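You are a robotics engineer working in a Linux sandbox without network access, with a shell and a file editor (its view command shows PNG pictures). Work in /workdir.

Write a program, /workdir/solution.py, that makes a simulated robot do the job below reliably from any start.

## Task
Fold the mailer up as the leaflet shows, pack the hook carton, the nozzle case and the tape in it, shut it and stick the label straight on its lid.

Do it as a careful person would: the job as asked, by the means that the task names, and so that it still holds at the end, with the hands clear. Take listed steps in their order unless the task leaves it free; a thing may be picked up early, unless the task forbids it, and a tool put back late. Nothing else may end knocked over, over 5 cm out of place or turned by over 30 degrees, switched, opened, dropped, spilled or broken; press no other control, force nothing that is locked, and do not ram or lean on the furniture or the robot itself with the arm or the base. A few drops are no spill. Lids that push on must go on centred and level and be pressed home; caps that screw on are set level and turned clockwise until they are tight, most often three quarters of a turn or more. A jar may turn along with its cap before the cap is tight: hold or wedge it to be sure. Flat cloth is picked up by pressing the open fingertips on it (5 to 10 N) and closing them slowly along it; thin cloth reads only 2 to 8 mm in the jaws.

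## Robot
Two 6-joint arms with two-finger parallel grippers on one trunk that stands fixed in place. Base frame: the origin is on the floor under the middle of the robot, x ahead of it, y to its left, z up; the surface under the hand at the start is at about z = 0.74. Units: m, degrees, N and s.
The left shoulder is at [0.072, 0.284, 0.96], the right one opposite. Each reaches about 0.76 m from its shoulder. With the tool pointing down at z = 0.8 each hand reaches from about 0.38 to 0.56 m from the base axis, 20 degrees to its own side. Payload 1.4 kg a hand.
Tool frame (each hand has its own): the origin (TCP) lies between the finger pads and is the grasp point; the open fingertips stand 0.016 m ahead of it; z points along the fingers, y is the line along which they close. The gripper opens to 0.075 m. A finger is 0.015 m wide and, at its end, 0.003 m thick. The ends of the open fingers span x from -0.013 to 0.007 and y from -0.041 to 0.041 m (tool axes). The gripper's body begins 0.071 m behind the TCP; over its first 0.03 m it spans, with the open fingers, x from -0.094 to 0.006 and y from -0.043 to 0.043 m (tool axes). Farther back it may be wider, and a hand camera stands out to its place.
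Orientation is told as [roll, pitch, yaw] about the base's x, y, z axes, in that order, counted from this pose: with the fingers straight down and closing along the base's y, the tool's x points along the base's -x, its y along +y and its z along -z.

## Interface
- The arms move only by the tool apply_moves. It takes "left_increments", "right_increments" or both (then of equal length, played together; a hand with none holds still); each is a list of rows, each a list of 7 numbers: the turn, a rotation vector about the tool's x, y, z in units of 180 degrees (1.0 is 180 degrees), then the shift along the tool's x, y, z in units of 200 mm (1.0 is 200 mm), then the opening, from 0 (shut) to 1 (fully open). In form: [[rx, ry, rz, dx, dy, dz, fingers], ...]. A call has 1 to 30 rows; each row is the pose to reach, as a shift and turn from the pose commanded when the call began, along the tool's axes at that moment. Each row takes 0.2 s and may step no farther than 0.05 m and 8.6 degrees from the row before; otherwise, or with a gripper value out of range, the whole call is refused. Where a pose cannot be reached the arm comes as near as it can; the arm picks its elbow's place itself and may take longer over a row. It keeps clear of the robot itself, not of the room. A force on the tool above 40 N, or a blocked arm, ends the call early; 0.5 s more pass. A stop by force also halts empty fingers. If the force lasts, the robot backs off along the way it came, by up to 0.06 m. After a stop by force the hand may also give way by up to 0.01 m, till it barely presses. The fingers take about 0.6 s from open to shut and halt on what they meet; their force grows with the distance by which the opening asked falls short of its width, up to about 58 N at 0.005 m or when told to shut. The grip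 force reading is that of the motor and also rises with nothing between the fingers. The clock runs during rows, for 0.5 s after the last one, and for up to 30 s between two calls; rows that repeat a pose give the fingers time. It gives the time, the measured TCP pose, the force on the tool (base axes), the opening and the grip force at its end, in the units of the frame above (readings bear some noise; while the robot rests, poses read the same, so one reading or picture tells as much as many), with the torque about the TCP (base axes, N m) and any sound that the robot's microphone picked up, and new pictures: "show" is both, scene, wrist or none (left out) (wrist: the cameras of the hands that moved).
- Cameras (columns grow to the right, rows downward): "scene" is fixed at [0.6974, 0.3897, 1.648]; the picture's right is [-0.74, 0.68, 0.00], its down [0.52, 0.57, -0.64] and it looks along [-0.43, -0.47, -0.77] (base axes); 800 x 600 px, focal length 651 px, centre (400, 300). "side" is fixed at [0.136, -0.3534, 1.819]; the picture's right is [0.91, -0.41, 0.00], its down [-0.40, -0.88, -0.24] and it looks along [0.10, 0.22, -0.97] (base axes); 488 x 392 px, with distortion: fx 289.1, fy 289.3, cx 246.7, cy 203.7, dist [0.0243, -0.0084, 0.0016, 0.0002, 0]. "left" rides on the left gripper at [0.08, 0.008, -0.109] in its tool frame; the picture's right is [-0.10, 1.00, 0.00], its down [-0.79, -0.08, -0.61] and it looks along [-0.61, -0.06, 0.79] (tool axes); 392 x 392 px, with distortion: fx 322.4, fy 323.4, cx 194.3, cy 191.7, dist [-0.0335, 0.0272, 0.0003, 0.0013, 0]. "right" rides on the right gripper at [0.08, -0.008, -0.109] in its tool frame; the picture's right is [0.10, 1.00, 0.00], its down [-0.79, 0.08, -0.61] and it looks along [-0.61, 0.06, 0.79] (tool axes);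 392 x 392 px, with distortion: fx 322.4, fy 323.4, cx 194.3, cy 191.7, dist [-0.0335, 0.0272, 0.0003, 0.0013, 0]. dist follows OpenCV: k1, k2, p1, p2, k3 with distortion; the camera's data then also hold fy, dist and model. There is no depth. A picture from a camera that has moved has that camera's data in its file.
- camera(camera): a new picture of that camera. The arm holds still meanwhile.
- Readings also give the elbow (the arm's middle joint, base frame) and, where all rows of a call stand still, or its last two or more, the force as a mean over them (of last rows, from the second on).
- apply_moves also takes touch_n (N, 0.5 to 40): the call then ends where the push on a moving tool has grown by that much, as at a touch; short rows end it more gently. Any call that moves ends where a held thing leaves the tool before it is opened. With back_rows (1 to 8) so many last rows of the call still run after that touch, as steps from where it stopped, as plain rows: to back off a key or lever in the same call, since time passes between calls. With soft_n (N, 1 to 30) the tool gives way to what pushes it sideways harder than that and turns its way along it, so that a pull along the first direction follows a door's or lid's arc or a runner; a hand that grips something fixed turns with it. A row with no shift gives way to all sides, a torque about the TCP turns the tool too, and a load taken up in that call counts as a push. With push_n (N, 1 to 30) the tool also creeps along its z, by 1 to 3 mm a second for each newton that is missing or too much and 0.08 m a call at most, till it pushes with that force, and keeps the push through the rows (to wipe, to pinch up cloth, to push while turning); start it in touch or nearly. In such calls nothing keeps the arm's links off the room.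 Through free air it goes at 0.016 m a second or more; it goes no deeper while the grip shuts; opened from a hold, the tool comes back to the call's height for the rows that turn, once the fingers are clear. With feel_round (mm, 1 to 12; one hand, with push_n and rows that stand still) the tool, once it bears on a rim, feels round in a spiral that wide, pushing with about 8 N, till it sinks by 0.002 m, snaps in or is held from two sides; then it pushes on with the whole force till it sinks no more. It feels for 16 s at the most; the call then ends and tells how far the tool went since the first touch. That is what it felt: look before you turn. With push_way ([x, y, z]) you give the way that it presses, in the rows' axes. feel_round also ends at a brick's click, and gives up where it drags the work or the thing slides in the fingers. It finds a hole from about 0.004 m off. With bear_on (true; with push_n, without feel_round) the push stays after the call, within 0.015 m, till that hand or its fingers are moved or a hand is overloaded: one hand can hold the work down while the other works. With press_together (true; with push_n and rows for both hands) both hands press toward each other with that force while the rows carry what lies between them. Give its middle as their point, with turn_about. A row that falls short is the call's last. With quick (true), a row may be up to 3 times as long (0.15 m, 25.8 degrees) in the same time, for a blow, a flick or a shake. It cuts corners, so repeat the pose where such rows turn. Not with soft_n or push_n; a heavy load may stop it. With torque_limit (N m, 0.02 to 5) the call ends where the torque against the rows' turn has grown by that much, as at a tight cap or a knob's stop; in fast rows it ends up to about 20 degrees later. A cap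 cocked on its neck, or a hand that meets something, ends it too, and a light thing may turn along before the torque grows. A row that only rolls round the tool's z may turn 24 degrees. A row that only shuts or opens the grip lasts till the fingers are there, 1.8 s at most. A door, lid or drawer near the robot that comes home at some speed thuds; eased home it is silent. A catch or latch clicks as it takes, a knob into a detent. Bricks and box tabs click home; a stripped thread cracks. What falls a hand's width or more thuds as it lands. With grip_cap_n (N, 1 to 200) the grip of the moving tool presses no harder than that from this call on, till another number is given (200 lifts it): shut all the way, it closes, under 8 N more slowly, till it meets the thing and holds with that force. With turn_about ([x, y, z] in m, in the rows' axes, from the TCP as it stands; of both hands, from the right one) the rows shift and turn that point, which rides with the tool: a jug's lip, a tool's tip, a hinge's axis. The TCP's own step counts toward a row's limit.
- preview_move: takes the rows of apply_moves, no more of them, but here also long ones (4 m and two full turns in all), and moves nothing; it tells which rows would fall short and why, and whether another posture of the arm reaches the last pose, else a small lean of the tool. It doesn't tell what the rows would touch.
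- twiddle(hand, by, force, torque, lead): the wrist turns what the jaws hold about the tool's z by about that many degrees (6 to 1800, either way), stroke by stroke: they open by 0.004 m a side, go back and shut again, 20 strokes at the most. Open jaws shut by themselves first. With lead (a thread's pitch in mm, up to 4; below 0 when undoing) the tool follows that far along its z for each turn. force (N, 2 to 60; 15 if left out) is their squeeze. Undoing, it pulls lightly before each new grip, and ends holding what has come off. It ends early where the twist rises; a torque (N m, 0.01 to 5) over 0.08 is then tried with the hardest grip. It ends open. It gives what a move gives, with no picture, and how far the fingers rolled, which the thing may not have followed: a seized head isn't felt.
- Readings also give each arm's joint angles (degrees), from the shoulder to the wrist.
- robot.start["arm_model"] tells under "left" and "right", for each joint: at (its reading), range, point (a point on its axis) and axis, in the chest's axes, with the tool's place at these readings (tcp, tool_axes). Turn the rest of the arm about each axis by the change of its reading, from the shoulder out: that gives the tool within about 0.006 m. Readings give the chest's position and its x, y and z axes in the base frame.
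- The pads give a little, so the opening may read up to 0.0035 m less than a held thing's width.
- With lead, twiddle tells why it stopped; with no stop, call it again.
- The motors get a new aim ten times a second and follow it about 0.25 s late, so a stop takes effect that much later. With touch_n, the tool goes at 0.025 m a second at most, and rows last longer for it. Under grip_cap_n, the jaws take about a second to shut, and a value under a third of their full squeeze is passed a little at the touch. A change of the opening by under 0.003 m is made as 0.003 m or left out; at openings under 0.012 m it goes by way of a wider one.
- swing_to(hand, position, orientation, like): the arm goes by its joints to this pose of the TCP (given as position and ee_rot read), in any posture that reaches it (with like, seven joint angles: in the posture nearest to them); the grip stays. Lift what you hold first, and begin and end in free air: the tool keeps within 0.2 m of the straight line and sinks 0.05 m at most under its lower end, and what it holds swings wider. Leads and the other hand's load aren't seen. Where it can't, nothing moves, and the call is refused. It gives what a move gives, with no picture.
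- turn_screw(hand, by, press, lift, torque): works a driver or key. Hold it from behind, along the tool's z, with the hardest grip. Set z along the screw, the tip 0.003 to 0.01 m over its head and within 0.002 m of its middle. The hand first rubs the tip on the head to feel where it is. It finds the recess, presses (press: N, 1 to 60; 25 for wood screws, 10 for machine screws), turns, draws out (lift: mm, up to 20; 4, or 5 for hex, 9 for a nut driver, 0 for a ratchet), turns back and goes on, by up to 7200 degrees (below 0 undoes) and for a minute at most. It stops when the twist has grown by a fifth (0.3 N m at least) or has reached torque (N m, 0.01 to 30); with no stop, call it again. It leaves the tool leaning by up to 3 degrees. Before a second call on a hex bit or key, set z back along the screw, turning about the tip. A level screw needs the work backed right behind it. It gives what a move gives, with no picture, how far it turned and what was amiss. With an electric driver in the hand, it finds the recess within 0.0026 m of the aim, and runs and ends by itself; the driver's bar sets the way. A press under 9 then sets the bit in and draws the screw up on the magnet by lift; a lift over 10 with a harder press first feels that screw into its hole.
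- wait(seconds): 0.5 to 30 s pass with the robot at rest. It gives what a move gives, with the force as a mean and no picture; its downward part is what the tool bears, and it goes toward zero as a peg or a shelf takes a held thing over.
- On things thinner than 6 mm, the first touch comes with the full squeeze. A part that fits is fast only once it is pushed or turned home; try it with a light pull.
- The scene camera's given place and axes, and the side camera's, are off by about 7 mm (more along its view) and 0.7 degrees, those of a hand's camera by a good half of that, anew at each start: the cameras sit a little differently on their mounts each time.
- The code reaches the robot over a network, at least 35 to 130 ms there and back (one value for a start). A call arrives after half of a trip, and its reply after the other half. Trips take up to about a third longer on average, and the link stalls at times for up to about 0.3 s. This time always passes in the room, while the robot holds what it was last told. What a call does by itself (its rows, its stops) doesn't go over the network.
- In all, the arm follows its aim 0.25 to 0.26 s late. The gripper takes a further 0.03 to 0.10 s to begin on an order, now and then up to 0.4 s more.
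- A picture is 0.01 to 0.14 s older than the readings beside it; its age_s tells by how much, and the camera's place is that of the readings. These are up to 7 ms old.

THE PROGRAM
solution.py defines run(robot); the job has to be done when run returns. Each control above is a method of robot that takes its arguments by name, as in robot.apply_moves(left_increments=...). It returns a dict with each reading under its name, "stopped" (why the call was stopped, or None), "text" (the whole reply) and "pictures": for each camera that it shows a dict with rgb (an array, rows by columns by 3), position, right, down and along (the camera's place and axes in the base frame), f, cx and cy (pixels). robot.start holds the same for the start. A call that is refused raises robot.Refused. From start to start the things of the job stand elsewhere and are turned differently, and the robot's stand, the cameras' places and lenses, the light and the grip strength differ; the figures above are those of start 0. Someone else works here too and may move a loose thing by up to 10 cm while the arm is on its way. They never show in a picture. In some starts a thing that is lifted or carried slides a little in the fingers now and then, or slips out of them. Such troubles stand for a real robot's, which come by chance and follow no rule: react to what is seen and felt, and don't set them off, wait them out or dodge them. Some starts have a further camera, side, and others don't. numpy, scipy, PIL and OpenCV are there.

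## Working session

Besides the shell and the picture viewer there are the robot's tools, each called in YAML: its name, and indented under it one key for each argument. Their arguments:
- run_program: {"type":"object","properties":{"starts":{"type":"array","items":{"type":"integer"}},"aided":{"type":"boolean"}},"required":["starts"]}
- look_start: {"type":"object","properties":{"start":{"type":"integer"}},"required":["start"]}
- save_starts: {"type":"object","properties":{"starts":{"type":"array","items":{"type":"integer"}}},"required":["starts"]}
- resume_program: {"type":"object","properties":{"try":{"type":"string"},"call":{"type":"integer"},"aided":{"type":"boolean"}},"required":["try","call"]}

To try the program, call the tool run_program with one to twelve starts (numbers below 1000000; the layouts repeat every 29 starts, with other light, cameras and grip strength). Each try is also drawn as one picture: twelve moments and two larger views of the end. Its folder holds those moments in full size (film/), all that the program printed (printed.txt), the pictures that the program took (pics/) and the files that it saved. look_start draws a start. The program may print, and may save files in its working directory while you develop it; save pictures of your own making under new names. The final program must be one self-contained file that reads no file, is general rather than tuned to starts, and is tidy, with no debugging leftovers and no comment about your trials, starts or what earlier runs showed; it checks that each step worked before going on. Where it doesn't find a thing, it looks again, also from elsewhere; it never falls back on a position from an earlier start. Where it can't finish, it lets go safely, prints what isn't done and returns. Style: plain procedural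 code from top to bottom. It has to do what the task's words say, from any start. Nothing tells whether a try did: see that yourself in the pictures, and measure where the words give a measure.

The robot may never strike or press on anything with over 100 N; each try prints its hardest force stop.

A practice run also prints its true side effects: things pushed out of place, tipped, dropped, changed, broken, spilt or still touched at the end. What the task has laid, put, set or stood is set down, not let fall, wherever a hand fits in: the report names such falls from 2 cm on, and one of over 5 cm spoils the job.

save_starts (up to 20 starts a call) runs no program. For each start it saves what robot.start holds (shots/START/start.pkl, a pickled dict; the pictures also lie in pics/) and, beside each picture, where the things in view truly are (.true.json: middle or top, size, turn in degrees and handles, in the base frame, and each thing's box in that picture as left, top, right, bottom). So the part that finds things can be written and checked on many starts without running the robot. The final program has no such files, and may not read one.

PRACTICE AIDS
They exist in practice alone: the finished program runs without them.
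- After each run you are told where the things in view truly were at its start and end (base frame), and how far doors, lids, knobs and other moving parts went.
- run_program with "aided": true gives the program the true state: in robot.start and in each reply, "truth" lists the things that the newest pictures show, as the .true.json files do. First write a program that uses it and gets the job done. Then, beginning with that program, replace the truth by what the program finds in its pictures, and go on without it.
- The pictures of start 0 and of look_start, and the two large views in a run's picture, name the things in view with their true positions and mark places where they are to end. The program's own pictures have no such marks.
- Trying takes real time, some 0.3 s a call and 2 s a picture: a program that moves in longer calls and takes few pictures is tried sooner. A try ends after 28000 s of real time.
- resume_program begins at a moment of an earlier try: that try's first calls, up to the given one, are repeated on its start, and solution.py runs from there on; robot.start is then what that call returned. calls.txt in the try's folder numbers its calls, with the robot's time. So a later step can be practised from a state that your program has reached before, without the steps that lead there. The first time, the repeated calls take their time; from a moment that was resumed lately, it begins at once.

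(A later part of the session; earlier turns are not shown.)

run_program:
  starts: [214,215,216,217,218,219,220,221,222,223,224,236]

```text
start 214: the program ran to its end; ended at 871 s after 673 calls; force stops 0; side effects: none; picture: runs/167_start214/film.png
truly, at the start (base frame, m): mailer middle [0.293, 0.022, 0.741], turned -94.0 degrees; hook carton middle [0.491, -0.251, 0.752], turned -42.0 degrees; mailer inside top [0.297, 0.022, 0.743], turned -94.0 degrees; nozzle case middle [0.433, -0.307, 0.752], turned -52.0 degrees; tape middle [0.376, -0.363, 0.752], turned 134.0 degrees; label middle [0.305, 0.425, 0.815], turned -92.0 degrees; mailer right inner wall middle [0.278, -0.174, 0.741], turned to 0.0 degrees (shut 90.0, open 0.0); mailer right wall top middle [0.281, -0.139, 0.741], turned to 0.0 degrees (shut 90.0, open 0.0); mailer front wall middle [0.207, 0.029, 0.741], turned to 0.0 degrees (shut 90.0, open 0.0); mailer left front ear middle [0.217, 0.142, 0.741], turned to -0.0 degrees (shut 90.0, open 0.0); mailer left outer wall middle [0.303, 0.148, 0.741], turned to -0.0 degrees (shut 90.0, open 0.0); mailer right outer wall middle [0.283, -0.103, 0.741], turned to -0.0 degrees (shut 90.0, open 0.0); mailer right back ear middle [0.369, -0.098, 0.741], turned to 0.0 degrees (shut 90.0, open 0.0); order tray middle [0.433, -0.307, 0.746], turned -46.0 degrees; mailer left wall top middle [0.306, 0.184, 0.741], turned to 0.0 degrees (shut 90.0, open 0.0); mailer back wall middle [0.38, 0.016, 0.741], turned to -0.0 degrees (shut 90.0, open 0.0)
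truly, at the end (base frame, m): mailer middle [0.42, -0.022, 0.741], turned -111.0 degrees; hook carton middle [0.45, 0.023, 0.751], turned -21.0 degrees; nozzle case middle [0.426, -0.019, 0.751], turned -21.0 degrees; tape middle [0.402, -0.074, 0.751], turned 124.0 degrees; label middle [0.305, 0.425, 0.815], turned -92.0 degrees; label feeder middle [0.343, 0.424, 0.777], turned -92.0 degrees; order tray middle [0.433, -0.307, 0.746], turned -46.0 degrees; mailer right wall top middle [0.387, -0.106, 0.807], turned to 83.0 degrees (shut 90.0, open 0.0); mailer right lid wing middle [0.387, -0.098, 0.819], turned to 88.3 degrees (shut 90.0, open 0.0); mailer right outer wall middle [0.386, -0.109, 0.774], turned to 89.6 degrees (shut 90.0, open 0.0)
truly, parts that move: mailer right inner wall turns from 90 (shut) to 0 (open) degrees: 0 at the start, 0 to 108.8 on the way, 96.3 at the end; mailer right wall top turns from 90 (shut) to 0 (open) degrees: 0 at the start, 0 to 99 on the way, 83 at the end; mailer front wall turns from 90 (shut) to 0 (open) degrees: 0 at the start, -0.5 to 111.7 on the way, 91.1 at the end; mailer left front ear turns from 90 (shut) to 0 (open) degrees: -0 at the start, -0 to 140.4 on the way, 89.5 at the end; mailer left outer wall turns from 90 (shut) to 0 (open) degrees: -0 at the start, -0 to 90.3 on the way, 89.6 at the end; mailer right outer wall turns from 90 (shut) to 0 (open) degrees: -0 at the start, -0.5 to 92.4 on the way, 89.6 at the end; mailer right back ear turns from 90 (shut) to 0 (open) degrees: 0 at the start, -9.9 to 137.7 on the way, 89.5 at the end; mailer left wall top turns from 90 (shut) to 0 (open) degrees: 0 at the start, 0 to 98.8 on the way, 93.7 at the end
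Stopped: the lid does not go home. Not done: shutting the lid, labelling.

start 215: the program ran to its end; ended at 927 s after 682 calls; force stops 0; side effects: none; picture: runs/167_start215/film.png
truly, at the start (base frame, m): mailer middle [0.263, -0.085, 0.741], turned -113.0 degrees; hook carton middle [0.274, -0.362, 0.752], turned -14.0 degrees; mailer inside top [0.267, -0.086, 0.743], turned -113.0 degrees; nozzle case middle [0.249, -0.438, 0.752], turned -24.0 degrees; tape middle [0.223, -0.513, 0.752], turned 162.0 degrees; label middle [0.334, 0.3, 0.815], turned -65.0 degrees; mailer left outer wall middle [0.313, 0.031, 0.741], turned to -0.0 degrees (shut 90.0, open 0.0); order tray middle [0.249, -0.438, 0.746], turned -18.0 degrees; mailer left front ear middle [0.23, 0.054, 0.741], turned to -0.0 degrees (shut 90.0, open 0.0); mailer left wall top middle [0.328, 0.064, 0.741], turned to 0.0 degrees (shut 90.0, open 0.0); mailer front wall middle [0.184, -0.05, 0.741], turned to 0.0 degrees (shut 90.0, open 0.0); mailer left back ear middle [0.386, -0.014, 0.741], turned to 0.0 degrees (shut 90.0, open 0.0); mailer left inner wall middle [0.342, 0.096, 0.741], turned to 0.0 degrees (shut 90.0, open 0.0); mailer back wall middle [0.343, -0.119, 0.741], turned to -0.0 degrees (shut 90.0, open 0.0); mailer right inner wall middle [0.185, -0.265, 0.741], turned to 0.0 degrees (shut 90.0, open 0.0); mailer right back ear middle [0.296, -0.223, 0.741], turned to 0.0 degrees (shut 90.0, open 0.0)
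truly, at the end (base frame, m): label middle [0.422, -0.077, 0.806], turned -105.0 degrees; order tray middle [0.295, -0.45, 0.746], turned -38.0 degrees; mailer right wall top middle [0.404, -0.148, 0.807], turned to 80.9 degrees (shut 90.0, open 0.0); mailer right outer wall middle [0.403, -0.151, 0.774], turned to 89.6 degrees (shut 90.0, open 0.0); mailer right inner wall middle [0.405, -0.144, 0.776], turned to 98.4 degrees (shut 90.0, open 0.0); mailer right lid wing middle [0.407, -0.141, 0.78], turned to 89.1 degrees (shut 90.0, open 0.0); mailer lid middle [0.426, -0.061, 0.804], turned to 91.4 degrees (shut 90.0, open 0.0); mailer front wall middle [0.373, -0.047, 0.774], turned to 89.3 degrees (shut 90.0, open 0.0); mailer tuck flap middle [0.376, -0.048, 0.773], turned to 88.2 degrees (shut 90.0, open 0.0); mailer back wall middle [0.478, -0.074, 0.774], turned to 91.1 degrees (shut 90.0, open 0.0); label feeder middle [0.368, 0.316, 0.777], turned -65.0 degrees
truly, parts that move: mailer left outer wall turns from 90 (shut) to 0 (open) degrees: -0 at the start, -0 to 92.6 on the way, 89.6 at the end; mailer left front ear turns from 90 (shut) to 0 (open) degrees: -0 at the start, -0 to 142.1 on the way, 89.5 at the end; mailer left wall top turns from 90 (shut) to 0 (open) degrees: 0 at the start, 0 to 99.1 on the way, 81.1 at the end; mailer front wall turns from 90 (shut) to 0 (open) degrees: 0 at the start, -0.4 to 113 on the way, 89.3 at the end; mailer left back ear turns from 90 (shut) to 0 (open) degrees: 0 at the start, -1.1 to 137.9 on the way, 89.5 at the end; mailer left inner wall turns from 90 (shut) to 0 (open) degrees: 0 at the start, 0 to 111.5 on the way, 98.2 at the end; mailer back wall turns from 90 (shut) to 0 (open) degrees: -0 at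 the start, -0 to 140.5 on the way, 91.1 at the end; mailer right inner wall turns from 90 (shut) to 0 (open) degrees: 0 at the start, 0 to 107.8 on the way, 98.4 at the end
The mailer is folded, packed, shut and labelled.

start 216: the program ran to its end; ended at 953 s after 725 calls; force stops 0; side effects: none; picture: runs/167_start216/film.png
truly, at the start (base frame, m): mailer middle [0.357, -0.136, 0.741], turned -105.0 degrees; hook carton middle [0.55, -0.423, 0.752], turned -78.0 degrees; mailer inside top [0.361, -0.137, 0.743], turned -105.0 degrees; nozzle case middle [0.47, -0.435, 0.752], turned -88.0 degrees; tape middle [0.391, -0.446, 0.752], turned 98.0 degrees; label middle [0.415, 0.241, 0.815], turned -89.0 degrees; mailer left front ear middle [0.304, -0.004, 0.741], turned to -0.0 degrees (shut 90.0, open 0.0); mailer front wall middle [0.274, -0.114, 0.741], turned to 0.0 degrees (shut 90.0, open 0.0); mailer right inner wall middle [0.307, -0.327, 0.741], turned to 0.0 degrees (shut 90.0, open 0.0); mailer left outer wall middle [0.39, -0.014, 0.741], turned to -0.0 degrees (shut 90.0, open 0.0); mailer right wall top middle [0.316, -0.293, 0.741], turned to 0.0 degrees (shut 90.0, open 0.0); mailer left wall top middle [0.399, 0.02, 0.741], turned to 0.0 degrees (shut 90.0, open 0.0); order tray middle [0.47, -0.435, 0.746], turned -82.0 degrees; mailer left inner wall middle [0.408, 0.054, 0.741], turned to 0.0 degrees (shut 90.0, open 0.0); mailer right outer wall middle [0.325, -0.258, 0.741], turned to -0.0 degrees (shut 90.0, open 0.0); mailer right back ear middle [0.41, -0.268, 0.741], turned to 0.0 degrees (shut 90.0, open 0.0)
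truly, at the end (base frame, m): label middle [0.429, -0.093, 0.806], turned -105.0 degrees; order tray middle [0.47, -0.435, 0.746], turned -82.0 degrees; mailer right wall top middle [0.411, -0.164, 0.807], turned to 83.1 degrees (shut 90.0, open 0.0); mailer right outer wall middle [0.41, -0.167, 0.774], turned to 89.6 degrees (shut 90.0, open 0.0); mailer right inner wall middle [0.412, -0.16, 0.775], turned to 96.2 degrees (shut 90.0, open 0.0); mailer right lid wing middle [0.414, -0.157, 0.78], turned to 89.1 degrees (shut 90.0, open 0.0); label feeder middle [0.453, 0.242, 0.777], turned -88.0 degrees; mailer lid middle [0.435, -0.077, 0.804], turned to 91.4 degrees (shut 90.0, open 0.0); mailer front wall middle [0.382, -0.062, 0.774], turned to 89.3 degrees (shut 90.0, open 0.0); mailer back wall middle [0.486, -0.091, 0.774], turned to 91.1 degrees (shut 90.0, open 0.0); mailer left wall top middle [0.459, 0.01, 0.807], turned to 81.9 degrees (shut 90.0, open 0.0)
truly, parts that move: mailer left front ear turns from 90 (shut) to 0 (open) degrees: -0 at the start, -0 to 139.2 on the way, 89.5 at the end; mailer front wall turns from 90 (shut) to 0 (open) degrees: 0 at the start, -0.2 to 113.6 on the way, 89.3 at the end; mailer right inner wall turns from 90 (shut) to 0 (open) degrees: 0 at the start, 0 to 107.9 on the way, 96.2 at the end; mailer left outer wall turns from 90 (shut) to 0 (open) degrees: -0 at the start, -0 to 91.6 on the way, 89.6 at the end; mailer right wall top turns from 90 (shut) to 0 (open) degrees: 0 at the start, 0 to 99.1 on the way, 83.1 at the end; mailer left wall top turns from 90 (shut) to 0 (open) degrees: 0 at the start, 0 to 98.9 on the way, 81.9 at the end; mailer left inner wall turns from 90 (shut) to 0 (open) degrees: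 0 at the start, 0 to 108 on the way, 97.4 at the end; mailer right outer wall turns from 90 (shut) to 0 (open) degrees: -0 at the start, -0 to 91.9 on the way, 89.6 at the end
The mailer is folded, packed, shut and labelled.

start 217: the program ran to its end; ended at 934 s after 668 calls; force stops 0; side effects: none; picture: runs/167_start217/film.png
truly, at the start (base frame, m): mailer middle [0.421, 0.048, 0.741], turned -89.0 degrees; hook carton middle [0.571, -0.367, 0.752], turned -148.0 degrees; mailer inside top [0.425, 0.048, 0.743], turned -89.0 degrees; nozzle case middle [0.534, -0.296, 0.752], turned -158.0 degrees; tape middle [0.496, -0.226, 0.752], turned 28.0 degrees; label middle [0.444, 0.428, 0.815], turned -87.0 degrees; mailer left front ear middle [0.335, 0.161, 0.741], turned to -0.0 degrees (shut 90.0, open 0.0); mailer front wall middle [0.335, 0.047, 0.741], turned to 0.0 degrees (shut 90.0, open 0.0); mailer right inner wall middle [0.424, -0.149, 0.741], turned to 0.0 degrees (shut 90.0, open 0.0); mailer right wall top middle [0.423, -0.114, 0.741], turned to 0.0 degrees (shut 90.0, open 0.0); mailer right front ear middle [0.338, -0.067, 0.741], turned to -0.0 degrees (shut 90.0, open 0.0); mailer left outer wall middle [0.42, 0.174, 0.741], turned to -0.0 degrees (shut 90.0, open 0.0); mailer right outer wall middle [0.423, -0.078, 0.741], turned to -0.0 degrees (shut 90.0, open 0.0); mailer left wall top middle [0.419, 0.21, 0.741], turned to 0.0 degrees (shut 90.0, open 0.0); mailer left inner wall middle [0.419, 0.245, 0.741], turned to 0.0 degrees (shut 90.0, open 0.0); mailer left back ear middle [0.505, 0.163, 0.741], turned to 0.0 degrees (shut 90.0, open 0.0)
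truly, at the end (base frame, m): label middle [0.41, -0.042, 0.806], turned -107.0 degrees; mailer right wall top middle [0.389, -0.111, 0.807], turned to 80.6 degrees (shut 90.0, open 0.0); mailer right outer wall middle [0.388, -0.114, 0.774], turned to 89.6 degrees (shut 90.0, open 0.0); order tray middle [0.534, -0.296, 0.746], turned -152.0 degrees; mailer right inner wall middle [0.39, -0.108, 0.776], turned to 98.7 degrees (shut 90.0, open 0.0); mailer lid middle [0.416, -0.025, 0.804], turned to 91.4 degrees (shut 90.0, open 0.0); mailer front wall middle [0.364, -0.009, 0.774], turned to 89.3 degrees (shut 90.0, open 0.0)
truly, parts that move: mailer left front ear turns from 90 (shut) to 0 (open) degrees: -0 at the start, -0 to 141.4 on the way, 89.5 at the end; mailer front wall turns from 90 (shut) to 0 (open) degrees: 0 at the start, -0.1 to 113.9 on the way, 89.3 at the end; mailer right inner wall turns from 90 (shut) to 0 (open) degrees: 0 at the start, 0 to 110.6 on the way, 98.7 at the end; mailer right wall top turns from 90 (shut) to 0 (open) degrees: 0 at the start, -0.1 to 98.5 on the way, 80.6 at the end; mailer right front ear turns from 90 (shut) to 0 (open) degrees: -0 at the start, -0 to 137.3 on the way, 89.5 at the end; mailer left outer wall turns from 90 (shut) to 0 (open) degrees: -0 at the start, -0 to 92 on the way, 89.7 at the end; mailer right outer wall turns from 90 (shut) to 0 (open) degrees: -0 at the start, -1.9 to 91 on the way, 89.6 at the end; mailer left wall top turns from 90 (shut) to 0 (open) degrees: 0 at the start, 0 to 98.9 on the way, 80.3 at the end
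The mailer is folded, packed, shut and labelled.

start 218: the program ran to its end; ended at 970 s after 694 calls; force stops 0; side effects: none; picture: runs/167_start218/film.png
truly, at the start (base frame, m): mailer middle [0.354, -0.126, 0.741], turned -102.0 degrees; hook carton middle [0.456, -0.382, 0.752], turned 104.0 degrees; mailer inside top [0.358, -0.127, 0.743], turned -102.0 degrees; nozzle case middle [0.535, -0.368, 0.752], turned 94.0 degrees; tape middle [0.614, -0.354, 0.752], turned -80.0 degrees; label middle [0.442, 0.261, 0.815], turned -93.0 degrees; mailer left front ear middle [0.294, 0.003, 0.741], turned to -0.0 degrees (shut 90.0, open 0.0); mailer front wall middle [0.27, -0.109, 0.741], turned to 0.0 degrees (shut 90.0, open 0.0); mailer left outer wall middle [0.38, -0.003, 0.741], turned to -0.0 degrees (shut 90.0, open 0.0); mailer left wall top middle [0.387, 0.032, 0.741], turned to 0.0 degrees (shut 90.0, open 0.0); mailer left inner wall middle [0.394, 0.067, 0.741], turned to 0.0 degrees (shut 90.0, open 0.0); mailer left back ear middle [0.461, -0.032, 0.741], turned to 0.0 degrees (shut 90.0, open 0.0); mailer right front ear middle [0.247, -0.22, 0.741], turned to -0.0 degrees (shut 90.0, open 0.0); mailer back wall middle [0.439, -0.144, 0.741], turned to -0.0 degrees (shut 90.0, open 0.0); mailer right outer wall middle [0.328, -0.25, 0.741], turned to -0.0 degrees (shut 90.0, open 0.0); mailer right wall top middle [0.321, -0.285, 0.741], turned to 0.0 degrees (shut 90.0, open 0.0)
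truly, at the end (base frame, m): label middle [0.419, -0.085, 0.806], turned -105.0 degrees; mailer right wall top middle [0.4, -0.156, 0.807], turned to 83.8 degrees (shut 90.0, open 0.0); mailer right outer wall middle [0.4, -0.159, 0.774], turned to 89.6 degrees (shut 90.0, open 0.0); mailer right inner wall middle [0.401, -0.152, 0.775], turned to 95.5 degrees (shut 90.0, open 0.0); mailer right lid wing middle [0.404, -0.148, 0.78], turned to 89.1 degrees (shut 90.0, open 0.0); order tray middle [0.535, -0.368, 0.746], turned 100.0 degrees; mailer lid middle [0.424, -0.068, 0.804], turned to 91.4 degrees (shut 90.0, open 0.0); mailer front wall middle [0.371, -0.055, 0.774], turned to 89.3 degrees (shut 90.0, open 0.0); mailer back wall middle [0.475, -0.082, 0.774], turned to 91.1 degrees (shut 90.0, open 0.0); mailer left wall top middle [0.446, 0.019, 0.807], turned to 82.0 degrees (shut 90.0, open 0.0)
truly, parts that move: mailer left front ear turns from 90 (shut) to 0 (open) degrees: -0 at the start, -0 to 141.4 on the way, 89.5 at the end; mailer front wall turns from 90 (shut) to 0 (open) degrees: 0 at the start, -0.2 to 112.3 on the way, 89.3 at the end; mailer left outer wall turns from 90 (shut) to 0 (open) degrees: -0 at the start, -0 to 90.6 on the way, 89.6 at the end; mailer left wall top turns from 90 (shut) to 0 (open) degrees: 0 at the start, 0 to 98.9 on the way, 82 at the end; mailer left inner wall turns from 90 (shut) to 0 (open) degrees: 0 at the start, 0 to 111.3 on the way, 97.3 at the end; mailer left back ear turns from 90 (shut) to 0 (open) degrees: 0 at the start, 0 to 134.3 on the way, 89.5 at the end; mailer right front ear turns from 90 (shut) to 0 (open) degrees: -0 at the start, -0.1 to 140.5 on the way, 89.5 at the end; mailer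 back wall turns from 90 (shut) to 0 (open) degrees: -0 at the start, -0 to 138.9 on the way, 91.1 at the end
The mailer is folded, packed, shut and labelled.

start 219: the program ran to its end; ended at 973 s after 689 calls; force stops 0; side effects: none; picture: runs/167_start219/film.png
truly, at the start (base frame, m): mailer middle [0.472, 0.001, 0.741], turned -95.0 degrees; hook carton middle [0.502, -0.283, 0.752], turned 1.0 degrees; mailer inside top [0.476, 0.0, 0.743], turned -95.0 degrees; nozzle case middle [0.498, -0.363, 0.752], turned -9.0 degrees; tape middle [0.494, -0.443, 0.752], turned 177.0 degrees; label middle [0.538, 0.352, 0.815], turned -83.0 degrees; label feeder middle [0.575, 0.356, 0.777], turned -83.0 degrees; order tray middle [0.498, -0.363, 0.746], turned -3.0 degrees; mailer left inner wall middle [0.488, 0.197, 0.741], turned to 0.0 degrees (shut 90.0, open 0.0); mailer left front ear middle [0.397, 0.121, 0.741], turned to -0.0 degrees (shut 90.0, open 0.0); mailer left wall top middle [0.485, 0.162, 0.741], turned to 0.0 degrees (shut 90.0, open 0.0); mailer left outer wall middle [0.483, 0.126, 0.741], turned to -0.0 degrees (shut 90.0, open 0.0)
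truly, at the end (base frame, m): label middle [0.418, -0.06, 0.806], turned -106.0 degrees; order tray middle [0.498, -0.363, 0.746], turned -3.0 degrees; mailer right wall top middle [0.398, -0.127, 0.807], turned to 80.6 degrees (shut 90.0, open 0.0); mailer right outer wall middle [0.397, -0.131, 0.774], turned to 89.6 degrees (shut 90.0, open 0.0); mailer right inner wall middle [0.399, -0.124, 0.776], turned to 98.6 degrees (shut 90.0, open 0.0); mailer lid middle [0.424, -0.041, 0.804], turned to 91.5 degrees (shut 90.0, open 0.0); mailer front wall middle [0.372, -0.025, 0.774], turned to 89.3 degrees (shut 90.0, open 0.0); mailer back wall middle [0.475, -0.057, 0.774], turned to 91.1 degrees (shut 90.0, open 0.0)
truly, parts that move: mailer left inner wall turns from 90 (shut) to 0 (open) degrees: 0 at the start, 0 to 109.2 on the way, 98.6 at the end; mailer left front ear turns from 90 (shut) to 0 (open) degrees: -0 at the start, -0.3 to 141 on the way, 89.5 at the end; mailer left wall top turns from 90 (shut) to 0 (open) degrees: 0 at the start, 0 to 99 on the way, 80.6 at the end; mailer left outer wall turns from 90 (shut) to 0 (open) degrees: -0 at the start, -0 to 92.3 on the way, 89.6 at the end; mailer right inner wall turns from 90 (shut) to 0 (open) degrees: 0 at the start, -0.1 to 110.3 on the way, 98.6 at the end; mailer right wall top turns from 90 (shut) to 0 (open) degrees: 0 at the start, 0 to 98.9 on the way, 80.6 at the end; mailer right front ear turns from 90 (shut) to 0 (open) degrees: -0 at the start, -0 to 141.8 on the way, 89.5 at the end; mailer right outer wall turns from 90 (shut) to 0 (open) degrees: -0 at the start, -0.4 to 92.5 on the way, 89.6 at the end
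The mailer is folded, packed, shut and labelled.

start 220: the program ran to its end; ended at 906 s after 663 calls; force stops 0; side effects: none; picture: runs/167_start220/film.png
truly, at the start (base frame, m): mailer middle [0.383, 0.092, 0.741], turned -96.0 degrees; hook carton middle [0.351, -0.219, 0.752], turned 39.0 degrees; mailer inside top [0.387, 0.092, 0.743], turned -96.0 degrees; nozzle case middle [0.397, -0.285, 0.752], turned 29.0 degrees; tape middle [0.443, -0.351, 0.752], turned -145.0 degrees; label middle [0.444, 0.465, 0.815], turned -111.0 degrees; mailer front wall middle [0.297, 0.102, 0.741], turned to 0.0 degrees (shut 90.0, open 0.0); mailer right inner wall middle [0.361, -0.104, 0.741], turned to 0.0 degrees (shut 90.0, open 0.0); mailer left front ear middle [0.311, 0.215, 0.741], turned to -0.0 degrees (shut 90.0, open 0.0); mailer right wall top middle [0.365, -0.069, 0.741], turned to 0.0 degrees (shut 90.0, open 0.0); mailer right outer wall middle [0.369, -0.033, 0.741], turned to -0.0 degrees (shut 90.0, open 0.0); mailer left outer wall middle [0.397, 0.217, 0.741], turned to -0.0 degrees (shut 90.0, open 0.0); mailer right front ear middle [0.285, -0.011, 0.741], turned to -0.0 degrees (shut 90.0, open 0.0); mailer left wall top middle [0.401, 0.253, 0.741], turned to 0.0 degrees (shut 90.0, open 0.0); mailer back wall middle [0.469, 0.083, 0.741], turned to -0.0 degrees (shut 90.0, open 0.0); order tray middle [0.397, -0.285, 0.746], turned 35.0 degrees
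truly, at the end (base frame, m): label middle [0.409, -0.03, 0.806], turned -107.0 degrees; order tray middle [0.397, -0.285, 0.746], turned 35.0 degrees; mailer right wall top middle [0.386, -0.1, 0.807], turned to 82.0 degrees (shut 90.0, open 0.0); mailer right outer wall middle [0.385, -0.104, 0.774], turned to 89.6 degrees (shut 90.0, open 0.0); mailer right inner wall middle [0.387, -0.097, 0.775], turned to 97.3 degrees (shut 90.0, open 0.0); mailer lid middle [0.413, -0.014, 0.804], turned to 91.5 degrees (shut 90.0, open 0.0); mailer front wall middle [0.36, 0.002, 0.774], turned to 89.3 degrees (shut 90.0, open 0.0); mailer back wall middle [0.463, -0.03, 0.774], turned to 91.0 degrees (shut 90.0, open 0.0)
truly, parts that move: mailer front wall turns from 90 (shut) to 0 (open) degrees: 0 at the start, -0.5 to 112.3 on the way, 89.3 at the end; mailer right inner wall turns from 90 (shut) to 0 (open) degrees: 0 at the start, -0.1 to 109 on the way, 97.3 at the end; mailer left front ear turns from 90 (shut) to 0 (open) degrees: -0 at the start, -0 to 142.1 on the way, 89.5 at the end; mailer right wall top turns from 90 (shut) to 0 (open) degrees: 0 at the start, -0.1 to 99.1 on the way, 82 at the end; mailer right outer wall turns from 90 (shut) to 0 (open) degrees: -0 at the start, -0 to 90.4 on the way, 89.6 at the end; mailer left outer wall turns from 90 (shut) to 0 (open) degrees: -0 at the start, -0 to 90.4 on the way, 89.6 at the end; mailer right front ear turns from 90 (shut) to 0 (open) degrees: -0 at the start, -0 to 136.6 on the way, 89.5 at the end; mailer left wall top turns from 90 (shut) to 0 (open) degrees: 0 at the start, 0 to 98.9 on the way, 83.3 at the end
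The mailer is folded, packed, shut and labelled.

start 221: the program ran to its end; ended at 867 s after 622 calls; force stops 1, the hardest at 40 N; side effects: none; picture: runs/167_start221/film.png
truly, at the start (base frame, m): mailer middle [0.365, 0.036, 0.741], turned -95.0 degrees; hook carton middle [0.368, -0.311, 0.752], turned 99.0 degrees; mailer inside top [0.369, 0.036, 0.743], turned -95.0 degrees; nozzle case middle [0.447, -0.304, 0.752], turned 89.0 degrees; tape middle [0.527, -0.296, 0.752], turned -85.0 degrees; label middle [0.45, 0.412, 0.815], turned -84.0 degrees; mailer front wall middle [0.279, 0.043, 0.741], turned to 0.0 degrees (shut 90.0, open 0.0); mailer left front ear middle [0.29, 0.156, 0.741], turned to -0.0 degrees (shut 90.0, open 0.0); mailer right front ear middle [0.271, -0.07, 0.741], turned to -0.0 degrees (shut 90.0, open 0.0); mailer left outer wall middle [0.375, 0.161, 0.741], turned to -0.0 degrees (shut 90.0, open 0.0); mailer right outer wall middle [0.354, -0.09, 0.741], turned to -0.0 degrees (shut 90.0, open 0.0); mailer left wall top middle [0.378, 0.197, 0.741], turned to 0.0 degrees (shut 90.0, open 0.0); mailer back wall middle [0.451, 0.029, 0.741], turned to -0.0 degrees (shut 90.0, open 0.0); mailer right wall top middle [0.351, -0.125, 0.741], turned to 0.0 degrees (shut 90.0, open 0.0); mailer left back ear middle [0.459, 0.142, 0.741], turned to 0.0 degrees (shut 90.0, open 0.0); mailer left inner wall middle [0.381, 0.232, 0.741], turned to 0.0 degrees (shut 90.0, open 0.0)
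truly, at the end (base frame, m): label middle [0.45, 0.412, 0.815], turned -84.0 degrees; order tray middle [0.447, -0.304, 0.746], turned 95.0 degrees; mailer right wall top middle [0.4, -0.108, 0.807], turned to 84.3 degrees (shut 90.0, open 0.0); mailer right outer wall middle [0.399, -0.111, 0.774], turned to 89.6 degrees (shut 90.0, open 0.0); mailer lid middle [0.428, -0.022, 0.812], turned to 83.0 degrees (shut 90.0, open 0.0); mailer tuck flap middle [0.378, -0.006, 0.789], turned to 95.9 degrees (shut 90.0, open 0.0); mailer front wall middle [0.375, -0.005, 0.774], turned to 89.4 degrees (shut 90.0, open 0.0); mailer back wall middle [0.478, -0.037, 0.774], turned to 90.7 degrees (shut 90.0, open 0.0)
truly, parts that move: mailer front wall turns from 90 (shut) to 0 (open) degrees: 0 at the start, 0 to 113.4 on the way, 89.4 at the end; mailer left front ear turns from 90 (shut) to 0 (open) degrees: -0 at the start, -0 to 143.9 on the way, 89.5 at the end; mailer right front ear turns from 90 (shut) to 0 (open) degrees: -0 at the start, -0 to 139.7 on the way, 89.5 at the end; mailer left outer wall turns from 90 (shut) to 0 (open) degrees: -0 at the start, -0 to 92.9 on the way, 89.6 at the end; mailer right outer wall turns from 90 (shut) to 0 (open) degrees: -0 at the start, -0 to 91.1 on the way, 89.6 at the end; mailer left wall top turns from 90 (shut) to 0 (open) degrees: 0 at the start, 0 to 99 on the way, 81 at the end; mailer back wall turns from 90 (shut) to 0 (open) degrees: -0 at the start, -0.1 to 139.4 on the way, 90.7 at the end; mailer right wall top turns from 90 (shut) to 0 (open) degrees: 0 at the start, -0.1 to 99.1 on the way, 84.3 at the end
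Stopped: the lid does not go home. Not done: shutting the lid, labelling.

start 222: the program ran to its end; ended at 921 s after 649 calls; force stops 0; side effects: none; picture: runs/167_start222/film.png
truly, at the start (base frame, m): mailer middle [0.329, 0.043, 0.741], turned -76.0 degrees; hook carton middle [0.501, -0.29, 0.752], turned -64.0 degrees; mailer inside top [0.333, 0.044, 0.743], turned -76.0 degrees; nozzle case middle [0.427, -0.32, 0.752], turned -74.0 degrees; tape middle [0.353, -0.35, 0.752], turned 112.0 degrees; label middle [0.382, 0.388, 0.815], turned -98.0 degrees; mailer front wall middle [0.246, 0.022, 0.741], turned to 0.0 degrees (shut 90.0, open 0.0); order tray middle [0.427, -0.32, 0.746], turned -68.0 degrees; mailer left front ear middle [0.219, 0.133, 0.741], turned to -0.0 degrees (shut 90.0, open 0.0); mailer left outer wall middle [0.299, 0.165, 0.741], turned to -0.0 degrees (shut 90.0, open 0.0); mailer right front ear middle [0.274, -0.088, 0.741], turned to -0.0 degrees (shut 90.0, open 0.0); mailer right inner wall middle [0.377, -0.148, 0.741], turned to 0.0 degrees (shut 90.0, open 0.0); mailer back wall middle [0.414, 0.064, 0.741], turned to -0.0 degrees (shut 90.0, open 0.0); mailer right outer wall middle [0.36, -0.079, 0.741], turned to -0.0 degrees (shut 90.0, open 0.0); mailer left wall top middle [0.29, 0.2, 0.741], turned to 0.0 degrees (shut 90.0, open 0.0); mailer right wall top middle [0.369, -0.114, 0.741], turned to 0.0 degrees (shut 90.0, open 0.0)
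truly, at the end (base frame, m): label middle [0.412, -0.032, 0.806], turned -104.0 degrees; order tray middle [0.427, -0.32, 0.746], turned -68.0 degrees; mailer right wall top middle [0.394, -0.103, 0.806], turned to 90.9 degrees (shut 90.0, open 0.0); mailer right outer wall middle [0.393, -0.106, 0.774], turned to 89.6 degrees (shut 90.0, open 0.0); mailer right inner wall middle [0.395, -0.099, 0.774], turned to 88.5 degrees (shut 90.0, open 0.0); mailer lid middle [0.417, -0.016, 0.804], turned to 91.4 degrees (shut 90.0, open 0.0); mailer front wall middle [0.364, -0.002, 0.774], turned to 89.3 degrees (shut 90.0, open 0.0); mailer back wall middle [0.468, -0.029, 0.774], turned to 91.1 degrees (shut 90.0, open 0.0)
truly, parts that move: mailer front wall turns from 90 (shut) to 0 (open) degrees: 0 at the start, -0.3 to 114.6 on the way, 89.3 at the end; mailer left front ear turns from 90 (shut) to 0 (open) degrees: -0 at the start, -0 to 142 on the way, 89.5 at the end; mailer left outer wall turns from 90 (shut) to 0 (open) degrees: -0 at the start, -0 to 92.4 on the way, 89.6 at the end; mailer right front ear turns from 90 (shut) to 0 (open) degrees: -0 at the start, -0 to 139.5 on the way, 89.5 at the end; mailer right inner wall turns from 90 (shut) to 0 (open) degrees: 0 at the start, 0 to 108.7 on the way, 88.5 at the end; mailer back wall turns from 90 (shut) to 0 (open) degrees: -0 at the start, -0.1 to 139.1 on the way, 91.1 at the end; mailer right outer wall turns from 90 (shut) to 0 (open) degrees: -0 at the start, -0 to 91.9 on the way, 89.6 at the end; mailer left wall top turns from 90 (shut) to 0 (open) degrees: 0 at the start, 0 to 99.1 on the way, 81 at the end
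The mailer is folded, packed, shut and labelled.

start 223: the program ran to its end; ended at 921 s after 686 calls; force stops 0; side effects: none; picture: runs/167_start223/film.png
truly, at the start (base frame, m): mailer middle [0.327, -0.063, 0.741], turned -77.0 degrees; hook carton middle [0.44, -0.4, 0.752], turned -91.0 degrees; mailer inside top [0.331, -0.062, 0.743], turned -77.0 degrees; nozzle case middle [0.36, -0.393, 0.752], turned -101.0 degrees; tape middle [0.281, -0.386, 0.752], turned 85.0 degrees; label middle [0.33, 0.31, 0.815], turned -101.0 degrees; mailer left front ear middle [0.218, 0.028, 0.741], turned to -0.0 degrees (shut 90.0, open 0.0); mailer left outer wall middle [0.298, 0.06, 0.741], turned to -0.0 degrees (shut 90.0, open 0.0); mailer front wall middle [0.243, -0.083, 0.741], turned to 0.0 degrees (shut 90.0, open 0.0); mailer left wall top middle [0.289, 0.095, 0.741], turned to 0.0 degrees (shut 90.0, open 0.0); mailer left inner wall middle [0.281, 0.129, 0.741], turned to 0.0 degrees (shut 90.0, open 0.0); mailer left back ear middle [0.383, 0.068, 0.741], turned to 0.0 degrees (shut 90.0, open 0.0); mailer back wall middle [0.411, -0.043, 0.741], turned to -0.0 degrees (shut 90.0, open 0.0); mailer right front ear middle [0.271, -0.193, 0.741], turned to -0.0 degrees (shut 90.0, open 0.0); mailer right inner wall middle [0.373, -0.254, 0.741], turned to 0.0 degrees (shut 90.0, open 0.0); mailer right outer wall middle [0.356, -0.185, 0.741], turned to -0.0 degrees (shut 90.0, open 0.0)
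truly, at the end (base frame, m): label middle [0.409, -0.098, 0.806], turned -107.0 degrees; order tray middle [0.36, -0.393, 0.746], turned -95.0 degrees; mailer right wall top middle [0.39, -0.167, 0.806], turned to 91.8 degrees (shut 90.0, open 0.0); mailer right outer wall middle [0.389, -0.17, 0.774], turned to 89.6 degrees (shut 90.0, open 0.0); mailer right lid wing middle [0.393, -0.16, 0.78], turned to 89.1 degrees (shut 90.0, open 0.0); mailer right inner wall middle [0.391, -0.163, 0.774], turned to 87.6 degrees (shut 90.0, open 0.0); label feeder middle [0.368, 0.304, 0.777], turned -101.0 degrees; mailer lid middle [0.415, -0.08, 0.804], turned to 91.4 degrees (shut 90.0, open 0.0); mailer front wall middle [0.363, -0.065, 0.774], turned to 89.3 degrees (shut 90.0, open 0.0); mailer back wall middle [0.466, -0.095, 0.774], turned to 91.1 degrees (shut 90.0, open 0.0); mailer left wall top middle [0.44, 0.006, 0.807], turned to 81.1 degrees (shut 90.0, open 0.0); mailer left lid wing middle [0.439, -0.001, 0.78], turned to 89.1 degrees (shut 90.0, open 0.0)
truly, parts that move: mailer left front ear turns from 90 (shut) to 0 (open) degrees: -0 at the start, -0 to 141.3 on the way, 89.5 at the end; mailer left outer wall turns from 90 (shut) to 0 (open) degrees: -0 at the start, -0 to 92 on the way, 89.6 at the end; mailer front wall turns from 90 (shut) to 0 (open) degrees: 0 at the start, -0.2 to 112.4 on the way, 89.3 at the end; mailer left wall top turns from 90 (shut) to 0 (open) degrees: 0 at the start, 0 to 99.1 on the way, 81.1 at the end; mailer left inner wall turns from 90 (shut) to 0 (open) degrees: 0 at the start, 0 to 111.7 on the way, 98.1 at the end; mailer left back ear turns from 90 (shut) to 0 (open) degrees: 0 at the start, -1.2 to 135.4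 on the way, 89.5 at the end; mailer back wall turns from 90 (shut) to 0 (open) degrees: -0 at the start, -0.1 to 139.9 on the way, 91.1 at the end; mailer right front ear turns from 90 (shut) to 0 (open) degrees: -0 at the start, -0 to 139.7 on the way, 89.5 at the end
The mailer is folded, packed, shut and labelled.

start 224: the program ran to its end; ended at 906 s after 645 calls; force stops 1, the hardest at 40 N; side effects: none; picture: runs/167_start224/film.png
truly, at the start (base frame, m): mailer middle [0.261, -0.104, 0.741], turned -90.0 degrees; hook carton middle [0.291, -0.421, 0.752], turned 118.0 degrees; mailer inside top [0.265, -0.104, 0.743], turned -90.0 degrees; nozzle case middle [0.364, -0.388, 0.752], turned 108.0 degrees; tape middle [0.437, -0.356, 0.752], turned -66.0 degrees; label middle [0.331, 0.307, 0.815], turned -122.0 degrees; mailer left outer wall middle [0.26, 0.022, 0.741], turned to -0.0 degrees (shut 90.0, open 0.0); mailer right inner wall middle [0.262, -0.301, 0.741], turned to 0.0 degrees (shut 90.0, open 0.0); mailer left back ear middle [0.345, 0.011, 0.741], turned to 0.0 degrees (shut 90.0, open 0.0); mailer right wall top middle [0.262, -0.265, 0.741], turned to 0.0 degrees (shut 90.0, open 0.0); mailer left wall top middle [0.26, 0.058, 0.741], turned to 0.0 degrees (shut 90.0, open 0.0); order tray middle [0.364, -0.388, 0.746], turned 114.0 degrees; mailer left front ear middle [0.175, 0.01, 0.741], turned to -0.0 degrees (shut 90.0, open 0.0); mailer back wall middle [0.348, -0.103, 0.741], turned to -0.0 degrees (shut 90.0, open 0.0); mailer right outer wall middle [0.261, -0.23, 0.741], turned to -0.0 degrees (shut 90.0, open 0.0); mailer front wall middle [0.175, -0.104, 0.741], turned to 0.0 degrees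 (shut 90.0, open 0.0)
truly, at the end (base frame, m): label middle [0.425, -0.108, 0.806], turned -106.0 degrees; order tray middle [0.364, -0.388, 0.746], turned 114.0 degrees; label feeder middle [0.363, 0.287, 0.777], turned -123.0 degrees; mailer right wall top middle [0.404, -0.177, 0.807], turned to 85.2 degrees (shut 90.0, open 0.0); mailer right outer wall middle [0.403, -0.18, 0.774], turned to 89.6 degrees (shut 90.0, open 0.0); mailer right inner wall middle [0.405, -0.173, 0.775], turned to 94.2 degrees (shut 90.0, open 0.0); mailer right lid wing middle [0.407, -0.17, 0.78], turned to 89.1 degrees (shut 90.0, open 0.0); mailer lid middle [0.429, -0.09, 0.804], turned to 91.4 degrees (shut 90.0, open 0.0); mailer front wall middle [0.377, -0.075, 0.774], turned to 89.3 degrees (shut 90.0, open 0.0); mailer tuck flap middle [0.379, -0.076, 0.773], turned to 88.1 degrees (shut 90.0, open 0.0); mailer back wall middle [0.48, -0.105, 0.774], turned to 91.1 degrees (shut 90.0, open 0.0); mailer left wall top middle [0.454, -0.004, 0.807], turned to 81.4 degrees (shut 90.0, open 0.0); mailer left lid wing middle [0.453, -0.012, 0.78], turned to 89.1 degrees (shut 90.0, open 0.0)
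truly, parts that move: mailer left outer wall turns from 90 (shut) to 0 (open) degrees: -0 at the start, -0 to 92.6 on the way, 89.6 at the end; mailer right inner wall turns from 90 (shut) to 0 (open) degrees: 0 at the start, 0 to 110.3 on the way, 94.2 at the end; mailer left back ear turns from 90 (shut) to 0 (open) degrees: 0 at the start, -1.4 to 135.2 on the way, 89.5 at the end; mailer right wall top turns from 90 (shut) to 0 (open) degrees: 0 at the start, 0 to 99 on the way, 85.2 at the end; mailer left wall top turns from 90 (shut) to 0 (open) degrees: 0 at the start, -0.1 to 98.9 on the way, 81.4 at the end; mailer left front ear turns from 90 (shut) to 0 (open) degrees: -0 at the start, -0.3 to 141.2 on the way, 89.5 at the end; mailer back wall turns from 90 (shut) to 0 (open) degrees: -0 at the start, -0 to 139.5 on the way, 91.1 at the end; mailer right outer wall turns from 90 (shut) to 0 (open) degrees: -0 at the start, -0.6 to 91.9 on the way, 89.6 at the end
The mailer is folded, packed, shut and labelled.

start 236: the program ran to its end; ended at 861 s after 639 calls; force stops 0; side effects: none; picture: runs/167_start236/film.png
truly, at the start (base frame, m): mailer middle [0.266, -0.078, 0.741], turned -96.0 degrees; hook carton middle [0.383, -0.309, 0.752], turned -15.0 degrees; mailer inside top [0.27, -0.079, 0.743], turned -96.0 degrees; nozzle case middle [0.358, -0.385, 0.752], turned -25.0 degrees; tape middle [0.332, -0.46, 0.752], turned 161.0 degrees; label middle [0.286, 0.362, 0.815], turned -79.0 degrees; mailer left outer wall middle [0.279, 0.047, 0.741], turned to -0.0 degrees (shut 90.0, open 0.0); mailer left wall top middle [0.282, 0.083, 0.741], turned to 0.0 degrees (shut 90.0, open 0.0); mailer left back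 ear middle [0.362, 0.027, 0.741], turned to 0.0 degrees (shut 90.0, open 0.0); mailer left front ear middle [0.193, 0.043, 0.741], turned to -0.0 degrees (shut 90.0, open 0.0); mailer left inner wall middle [0.286, 0.118, 0.741], turned to 0.0 degrees (shut 90.0, open 0.0); mailer back wall middle [0.352, -0.087, 0.741], turned to -0.0 degrees (shut 90.0, open 0.0); mailer front wall middle [0.18, -0.07, 0.741], turned to 0.0 degrees (shut 90.0, open 0.0); order tray middle [0.358, -0.385, 0.746], turned -19.0 degrees; mailer right inner wall middle [0.247, -0.274, 0.741], turned to 0.0 degrees (shut 90.0, open 0.0); mailer left lid wing middle [0.447, 0.01, 0.741], turned to 0.0 degrees (shut 90.0, open 0.0)
truly, at the end (base frame, m): label middle [0.419, -0.037, 0.806], turned -105.0 degrees; order tray middle [0.358, -0.385, 0.746], turned -19.0 degrees; label feeder middle [0.323, 0.369, 0.777], turned -79.0 degrees; mailer right wall top middle [0.4, -0.106, 0.807], turned to 82.9 degrees (shut 90.0, open 0.0); mailer right outer wall middle [0.399, -0.11, 0.774], turned to 89.6 degrees (shut 90.0, open 0.0); mailer right inner wall middle [0.401, -0.103, 0.775], turned to 96.4 degrees (shut 90.0, open 0.0); mailer lid middle [0.424, -0.019, 0.804], turned to 91.4 degrees (shut 90.0, open 0.0); mailer front wall middle [0.371, -0.005, 0.774], turned to 89.3 degrees (shut 90.0, open 0.0); mailer back wall middle [0.475, -0.033, 0.774], turned to 91.1 degrees (shut 90.0, open 0.0)
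truly, parts that move: mailer left outer wall turns from 90 (shut) to 0 (open) degrees: -0 at the start, -0 to 91.8 on the way, 89.6 at the end; mailer left wall top turns from 90 (shut) to 0 (open) degrees: 0 at the start, 0 to 99.3 on the way, 81.7 at the end; mailer left back ear turns from 90 (shut) to 0 (open) degrees: 0 at the start, -1.1 to 141.1 on the way, 89.5 at the end; mailer left front ear turns from 90 (shut) to 0 (open) degrees: -0 at the start, -0 to 141.1 on the way, 89.5 at the end; mailer left inner wall turns from 90 (shut) to 0 (open) degrees: 0 at the start, 0 to 107.7 on the way, 97.6 at the end; mailer back wall turns from 90 (shut) to 0 (open) degrees: -0 at the start, -0 to 139.6 on the way, 91.1 at the end; mailer front wall turns from 90 (shut) to 0 (open) degrees: 0 at the start, -0.3 to 113.4 on the way, 89.3 at the end; mailer right inner wall turns from 90 (shut) to 0 (open) degrees: 0 at the start, -0.1 to 108.2 on the way, 96.4 at the end
The mailer is folded, packed, shut and labelled.
```

```bash
cd /workdir && cat src/h_lid.py && ls runs/167_start214 runs/167_start214/film runs/167_start214/pics | head -60
```

```text
# ---------------------------------------------------------------- the lid

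LID = 67.5  # height of the shut lid, mm
SHUT = {"back": 90.5, "lid": 90, "flap": 89, "left wing": 89, "right wing": 89}


def on_lid(lid, flap, u, v):
    """Point on the outer face of the lid or its flap, from its place on the flat blank."""
    R, p = placings({"back": 90, "lid": lid, "flap": flap})["lid" if u < 223 else "flap"]
    return R @ [u, v, 0] + p


def lid_lean():
    """How far the lid has come from upright toward shut."""
    return S.folds["back"] + S.folds["lid"] - 90


def take_side(hand):
    """Pinch a finished side wall from above."""
    axes = leaning(0, 48)
    travel({hand: at(hand, (-32, 135, 110), leaning(15, 30), 26)})
    trace(hand, [((-26, 90, 84), leaning(0, 44), 26)])
    trace(hand, [((-14, 90, 48), axes, 26)], step=0.015)
    trace(hand, [((-14, 90, 48), axes, 0)], rest=3, grip_cap_n=200)
    if not pinches_card(hand):
        raise Failed("the %s side wall is not caught" % hand)


def leave_side(hand):
    let_go(hand, 26, 0)
    trace(hand, [((-26, 90, 82), leaning(0, 44), 26), ((-32, 135, 110), leaning(15, 30), 26)], step=0.025)


def crease_flap():
    """Pinch the flap and fold it right over, so that it springs back to about square.

    The lid is tipped back meanwhile, as the hand cannot point upward.
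    """
    def stop(lid, flap, opening=0, back=0):
        point, axes, _ = grip("flap", {"back": 90, "lid": lid, "flap": flap}, (254, 50), 35)
        return point - back * axes[:, 2], axes @ turn(Z, 180), opening

    lid, flap = lid_lean(), S.folds["flap"]
    travel({"right": at("right", *stop(lid, flap, 45, 60))})
    trace("right", [stop(lid, flap, 45)], step=0.02)
    trace("right", [stop(lid, flap)], rest=3, grip_cap_n=200)
    trace("right", [stop(-15, 30), stop(-30, 70), stop(-44, 110), stop(-53, 135), stop(-54, 140)], swing=5)
    peek("peak", "scene", *HANDS)  #dev
    pause(4)
    trace("right", [stop(-44, 115), stop(-25, 90), stop(0, 80)], swing=5)
    trace("right", [stop(0, 80, 24)], rest=2)
    trace("right", [stop(-4, 80, 24, 55)])


def crease_wing(hand):
    """Pinch a wing and fold it square; it springs half way back."""
    def stop(bend, opening, back=0):
        point, axes, _ = grip("left wing", {"back": 90, "lid": lid, "left wing": bend}, (176, 120), 22)
        return point - back * axes[:, 2], axes, opening

    lid, first = lid_lean(), max(S.folds[hand + " wing"], -8) + 2
    travel({hand: at(hand, *stop(first + 3, 56, 50))})
    trace(hand, [stop(first, 56)], step=0.02)
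    trace(hand, [stop(first, 0)], rest=3, grip_cap_n=200)
    trace(hand, [stop(bend, 0) for bend in np.linspace(first, 96, 8)], rest=6)
    trace(hand, [stop(72, 0), stop(52, 0)])
    trace(hand, [stop(52, 24)], rest=2)
    trace(hand, [stop(52, 24, 45)])


def flatten_wing(hand, gap):
    """Push a creased wing in with one finger and squeeze it toward the lid, so that it springs back to square."""
    def stop(v, opening, off=1):
        return R @ [168, v, -off] + p, axes, opening, 1

    folds = {"back": 90, "lid": lid_lean()}
    R, p = placings(folds)["lid"]
    axes = grip("left wing", folds, (176, 120), 22)[1]
    travel({hand: at(hand, *stop(158, 34, -55))})
    trace(hand, [stop(142, 34, 9)])
    trace(hand, [stop(84, 34, 9), stop(68, 32, 4), stop(59, 28)], step=0.012)
    trace(hand, [stop(58, gap)], rest=6)
    peek("squeezed", "scene", hand)  #dev
    trace(hand, [stop(60, 30), stop(74, 36, 4), stop(125, 36, 7)], step=0.015)


def fold_wing(hand):
    """Fold a wing till it stays about square; a wing that stands out would catch on the side wall."""
    wing = hand + " wing"
    locate(hand, viewpoint="front")
    for gap in (11, 11, 9.5, 8):
        if S.folds[wing] < 35:
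            crease_wing(hand)
            locate(hand, worked={wing: 50}, viewpoint="front")
        if S.folds[wing] >= 35:
            flatten_wing(hand, gap)
            locate(hand, worked={wing: 83}, viewpoint="front")
        if S.folds[wing] > 79.5:
            return
    raise Failed("the %s does not stay in" % wing)


def crease_lid():
    locate("left")
    take_side("left")
    shift_mailer("left", (0.45, free_y("box", [(0.45, 0)], -0.09, 0.01), 0))
    lean_on("left", 20)
    locate("right", viewpoint="front")
    for _ in range(2):
        crease_flap()
        locate("right", worked={"flap": 76, "lid": -5}, viewpoint="front")
        if S.folds["flap"] > 55:
            break
    else:
        raise Failed("the flap does not stay folded")
    shift_mailer("left", (0.405, free_y("box", [(0.405, 0)], 0.005, 0.05), 0))
    lean_on("left")
    fold_wing("right")
    take_side("right")
    leave_side("left")
    shift_mailer("right", (0.405, free_y("wings", [(0.405, 0)], -0.15, 0.03), 0))
    lean_on("right")
    fold_wing("left")


def astride(lid, flap, ahead, along=42, slack=0):
    """Stop with the near fingertip on the flap, so far from its crease, and the far finger on the lid."""
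    axes = stance(-90, ahead, 0) @ turn(Y, -np.interp(lid + flap, [70, 150], [35, 15]))
    front, ridge = on_lid(lid, flap, 223 + along, 0), on_lid(lid, 0, 222.9, 0)
    down = on_lid(lid, 0, 221.9, 0) - ridge
    back = ridge + down * ((front - ridge) @ axes[:, 2]) / (down @ axes[:, 2]) * (ahead < lid)
    return front, axes, (back - front) @ axes[:, 1] + slack, -1


def on_ridge(lid, u, ahead, opening, down=0):
    """Stop with the far finger's tip on the lid."""
    return on_lid(lid, 0, u, 0) - [0, 0, down], stance(-90, ahead, 0) @ turn(Y, -15), opening, 1


def shut_lid(hand):
    """Hold the flap folded under between the jaws, swing the lid down, let the flap out and press the lid home.

    Tells whether the fingers got down to the box's rim.
    """
    first = lid_lean()
    least = np.clip(first, 0, 46)
    point, *rest = astride(first, np.clip(S.folds["flap"], 70, 82), least, slack=10)
    travel({hand: at(hand, point + [0, 110, 15], stance(-90, least, 42), *rest[1:])})
    trace(hand, [(point + [0, 0, 12], *rest)], step=0.02)
    for lid, flap, ahead, *more in ((first, 94 - min(first, 0), -4, 42, 10), (5, 102, -6, 42, 4), (8, 115, -3), (14, 118, 20),
                                    (27, 118, 34), (40, 118, 44), (52, 118, 46), (63, 118, 46, 38)):
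        trace(hand, [astride(max(lid, first), flap, max(ahead, least - 6), *more)], step=0.008, swing=5)
        peek("%d %d" % (lid, flap), "scene", hand)  #dev
    trace(hand, [on_ridge(68, 203, 30, 45, 2)], step=0.008, swing=5)
    trace(hand, [on_ridge(72, 203, 12, 45, 2)], step=0.008, swing=5)
    peek("72", "scene", hand)  #dev
    trace(hand, [on_ridge(90, 203, 5, 45, 4)], step=0.004)
    bear_down(13, hand, most=6)
    pause(2)
    peek("home", "scene", hand)  #dev
    home = tip_height(hand) < LID
    trace(hand, [on_ridge(90, 203, 5, 45, -12)], step=0.004)
    trace(hand, [on_ridge(90, 203, 5, 45, -110)], step=0.015)
    return home


def close():
    """A lid whose flap missed the box springs half open again."""
    park("left")
    shift_mailer("right", (0.42, np.clip(S.pose[1], -0.08, -0.02), -17))
    leave_side("right")
    for _ in range(3):
        locate("right", worked={"flap": 76}, viewpoint="front")
        home = shut_lid("right")
        S.folds.update(SHUT)
        locate("right", worked={"lid": 90})
        if lid_lean() > 70:
            break
    if not home or lid_lean() <= 70:
        raise Failed("the lid does not go home")
    S.folds.update(SHUT)
    S.locked.update(SHUT)
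runs/167_start214:
calls.txt
film
film.png
pics
printed.txt
solution.py

runs/167_start214/film:
00_0s.png
01_66s.png
02_135s.png
03_274s.png
04_400s.png
05_450s.png
06_543s.png
07_615s.png
08_687s.png
09_759s.png
10_826s.png
11_871s.png

runs/167_start214/pics:
000_left.json
000_left.png
000_right.json
000_right.png
000_scene.json
000_scene.png
000_side.json
000_side.png
005_scene.json
005_scene.png
006_side.json
006_side.png
038_scene.json
038_scene.png
039_side.json
039_side.png
042_left.json
042_left.png
045_left.json
045_left.png
047_left.json
047_left.png
049_left.json
049_left.png
052_left.json
052_left.png
054_left.json
054_left.png
056_left.json
056_left.png
064_right.json
064_right.png
066_right.json
066_right.png
068_right.json
068_right.png
071_right.json
```

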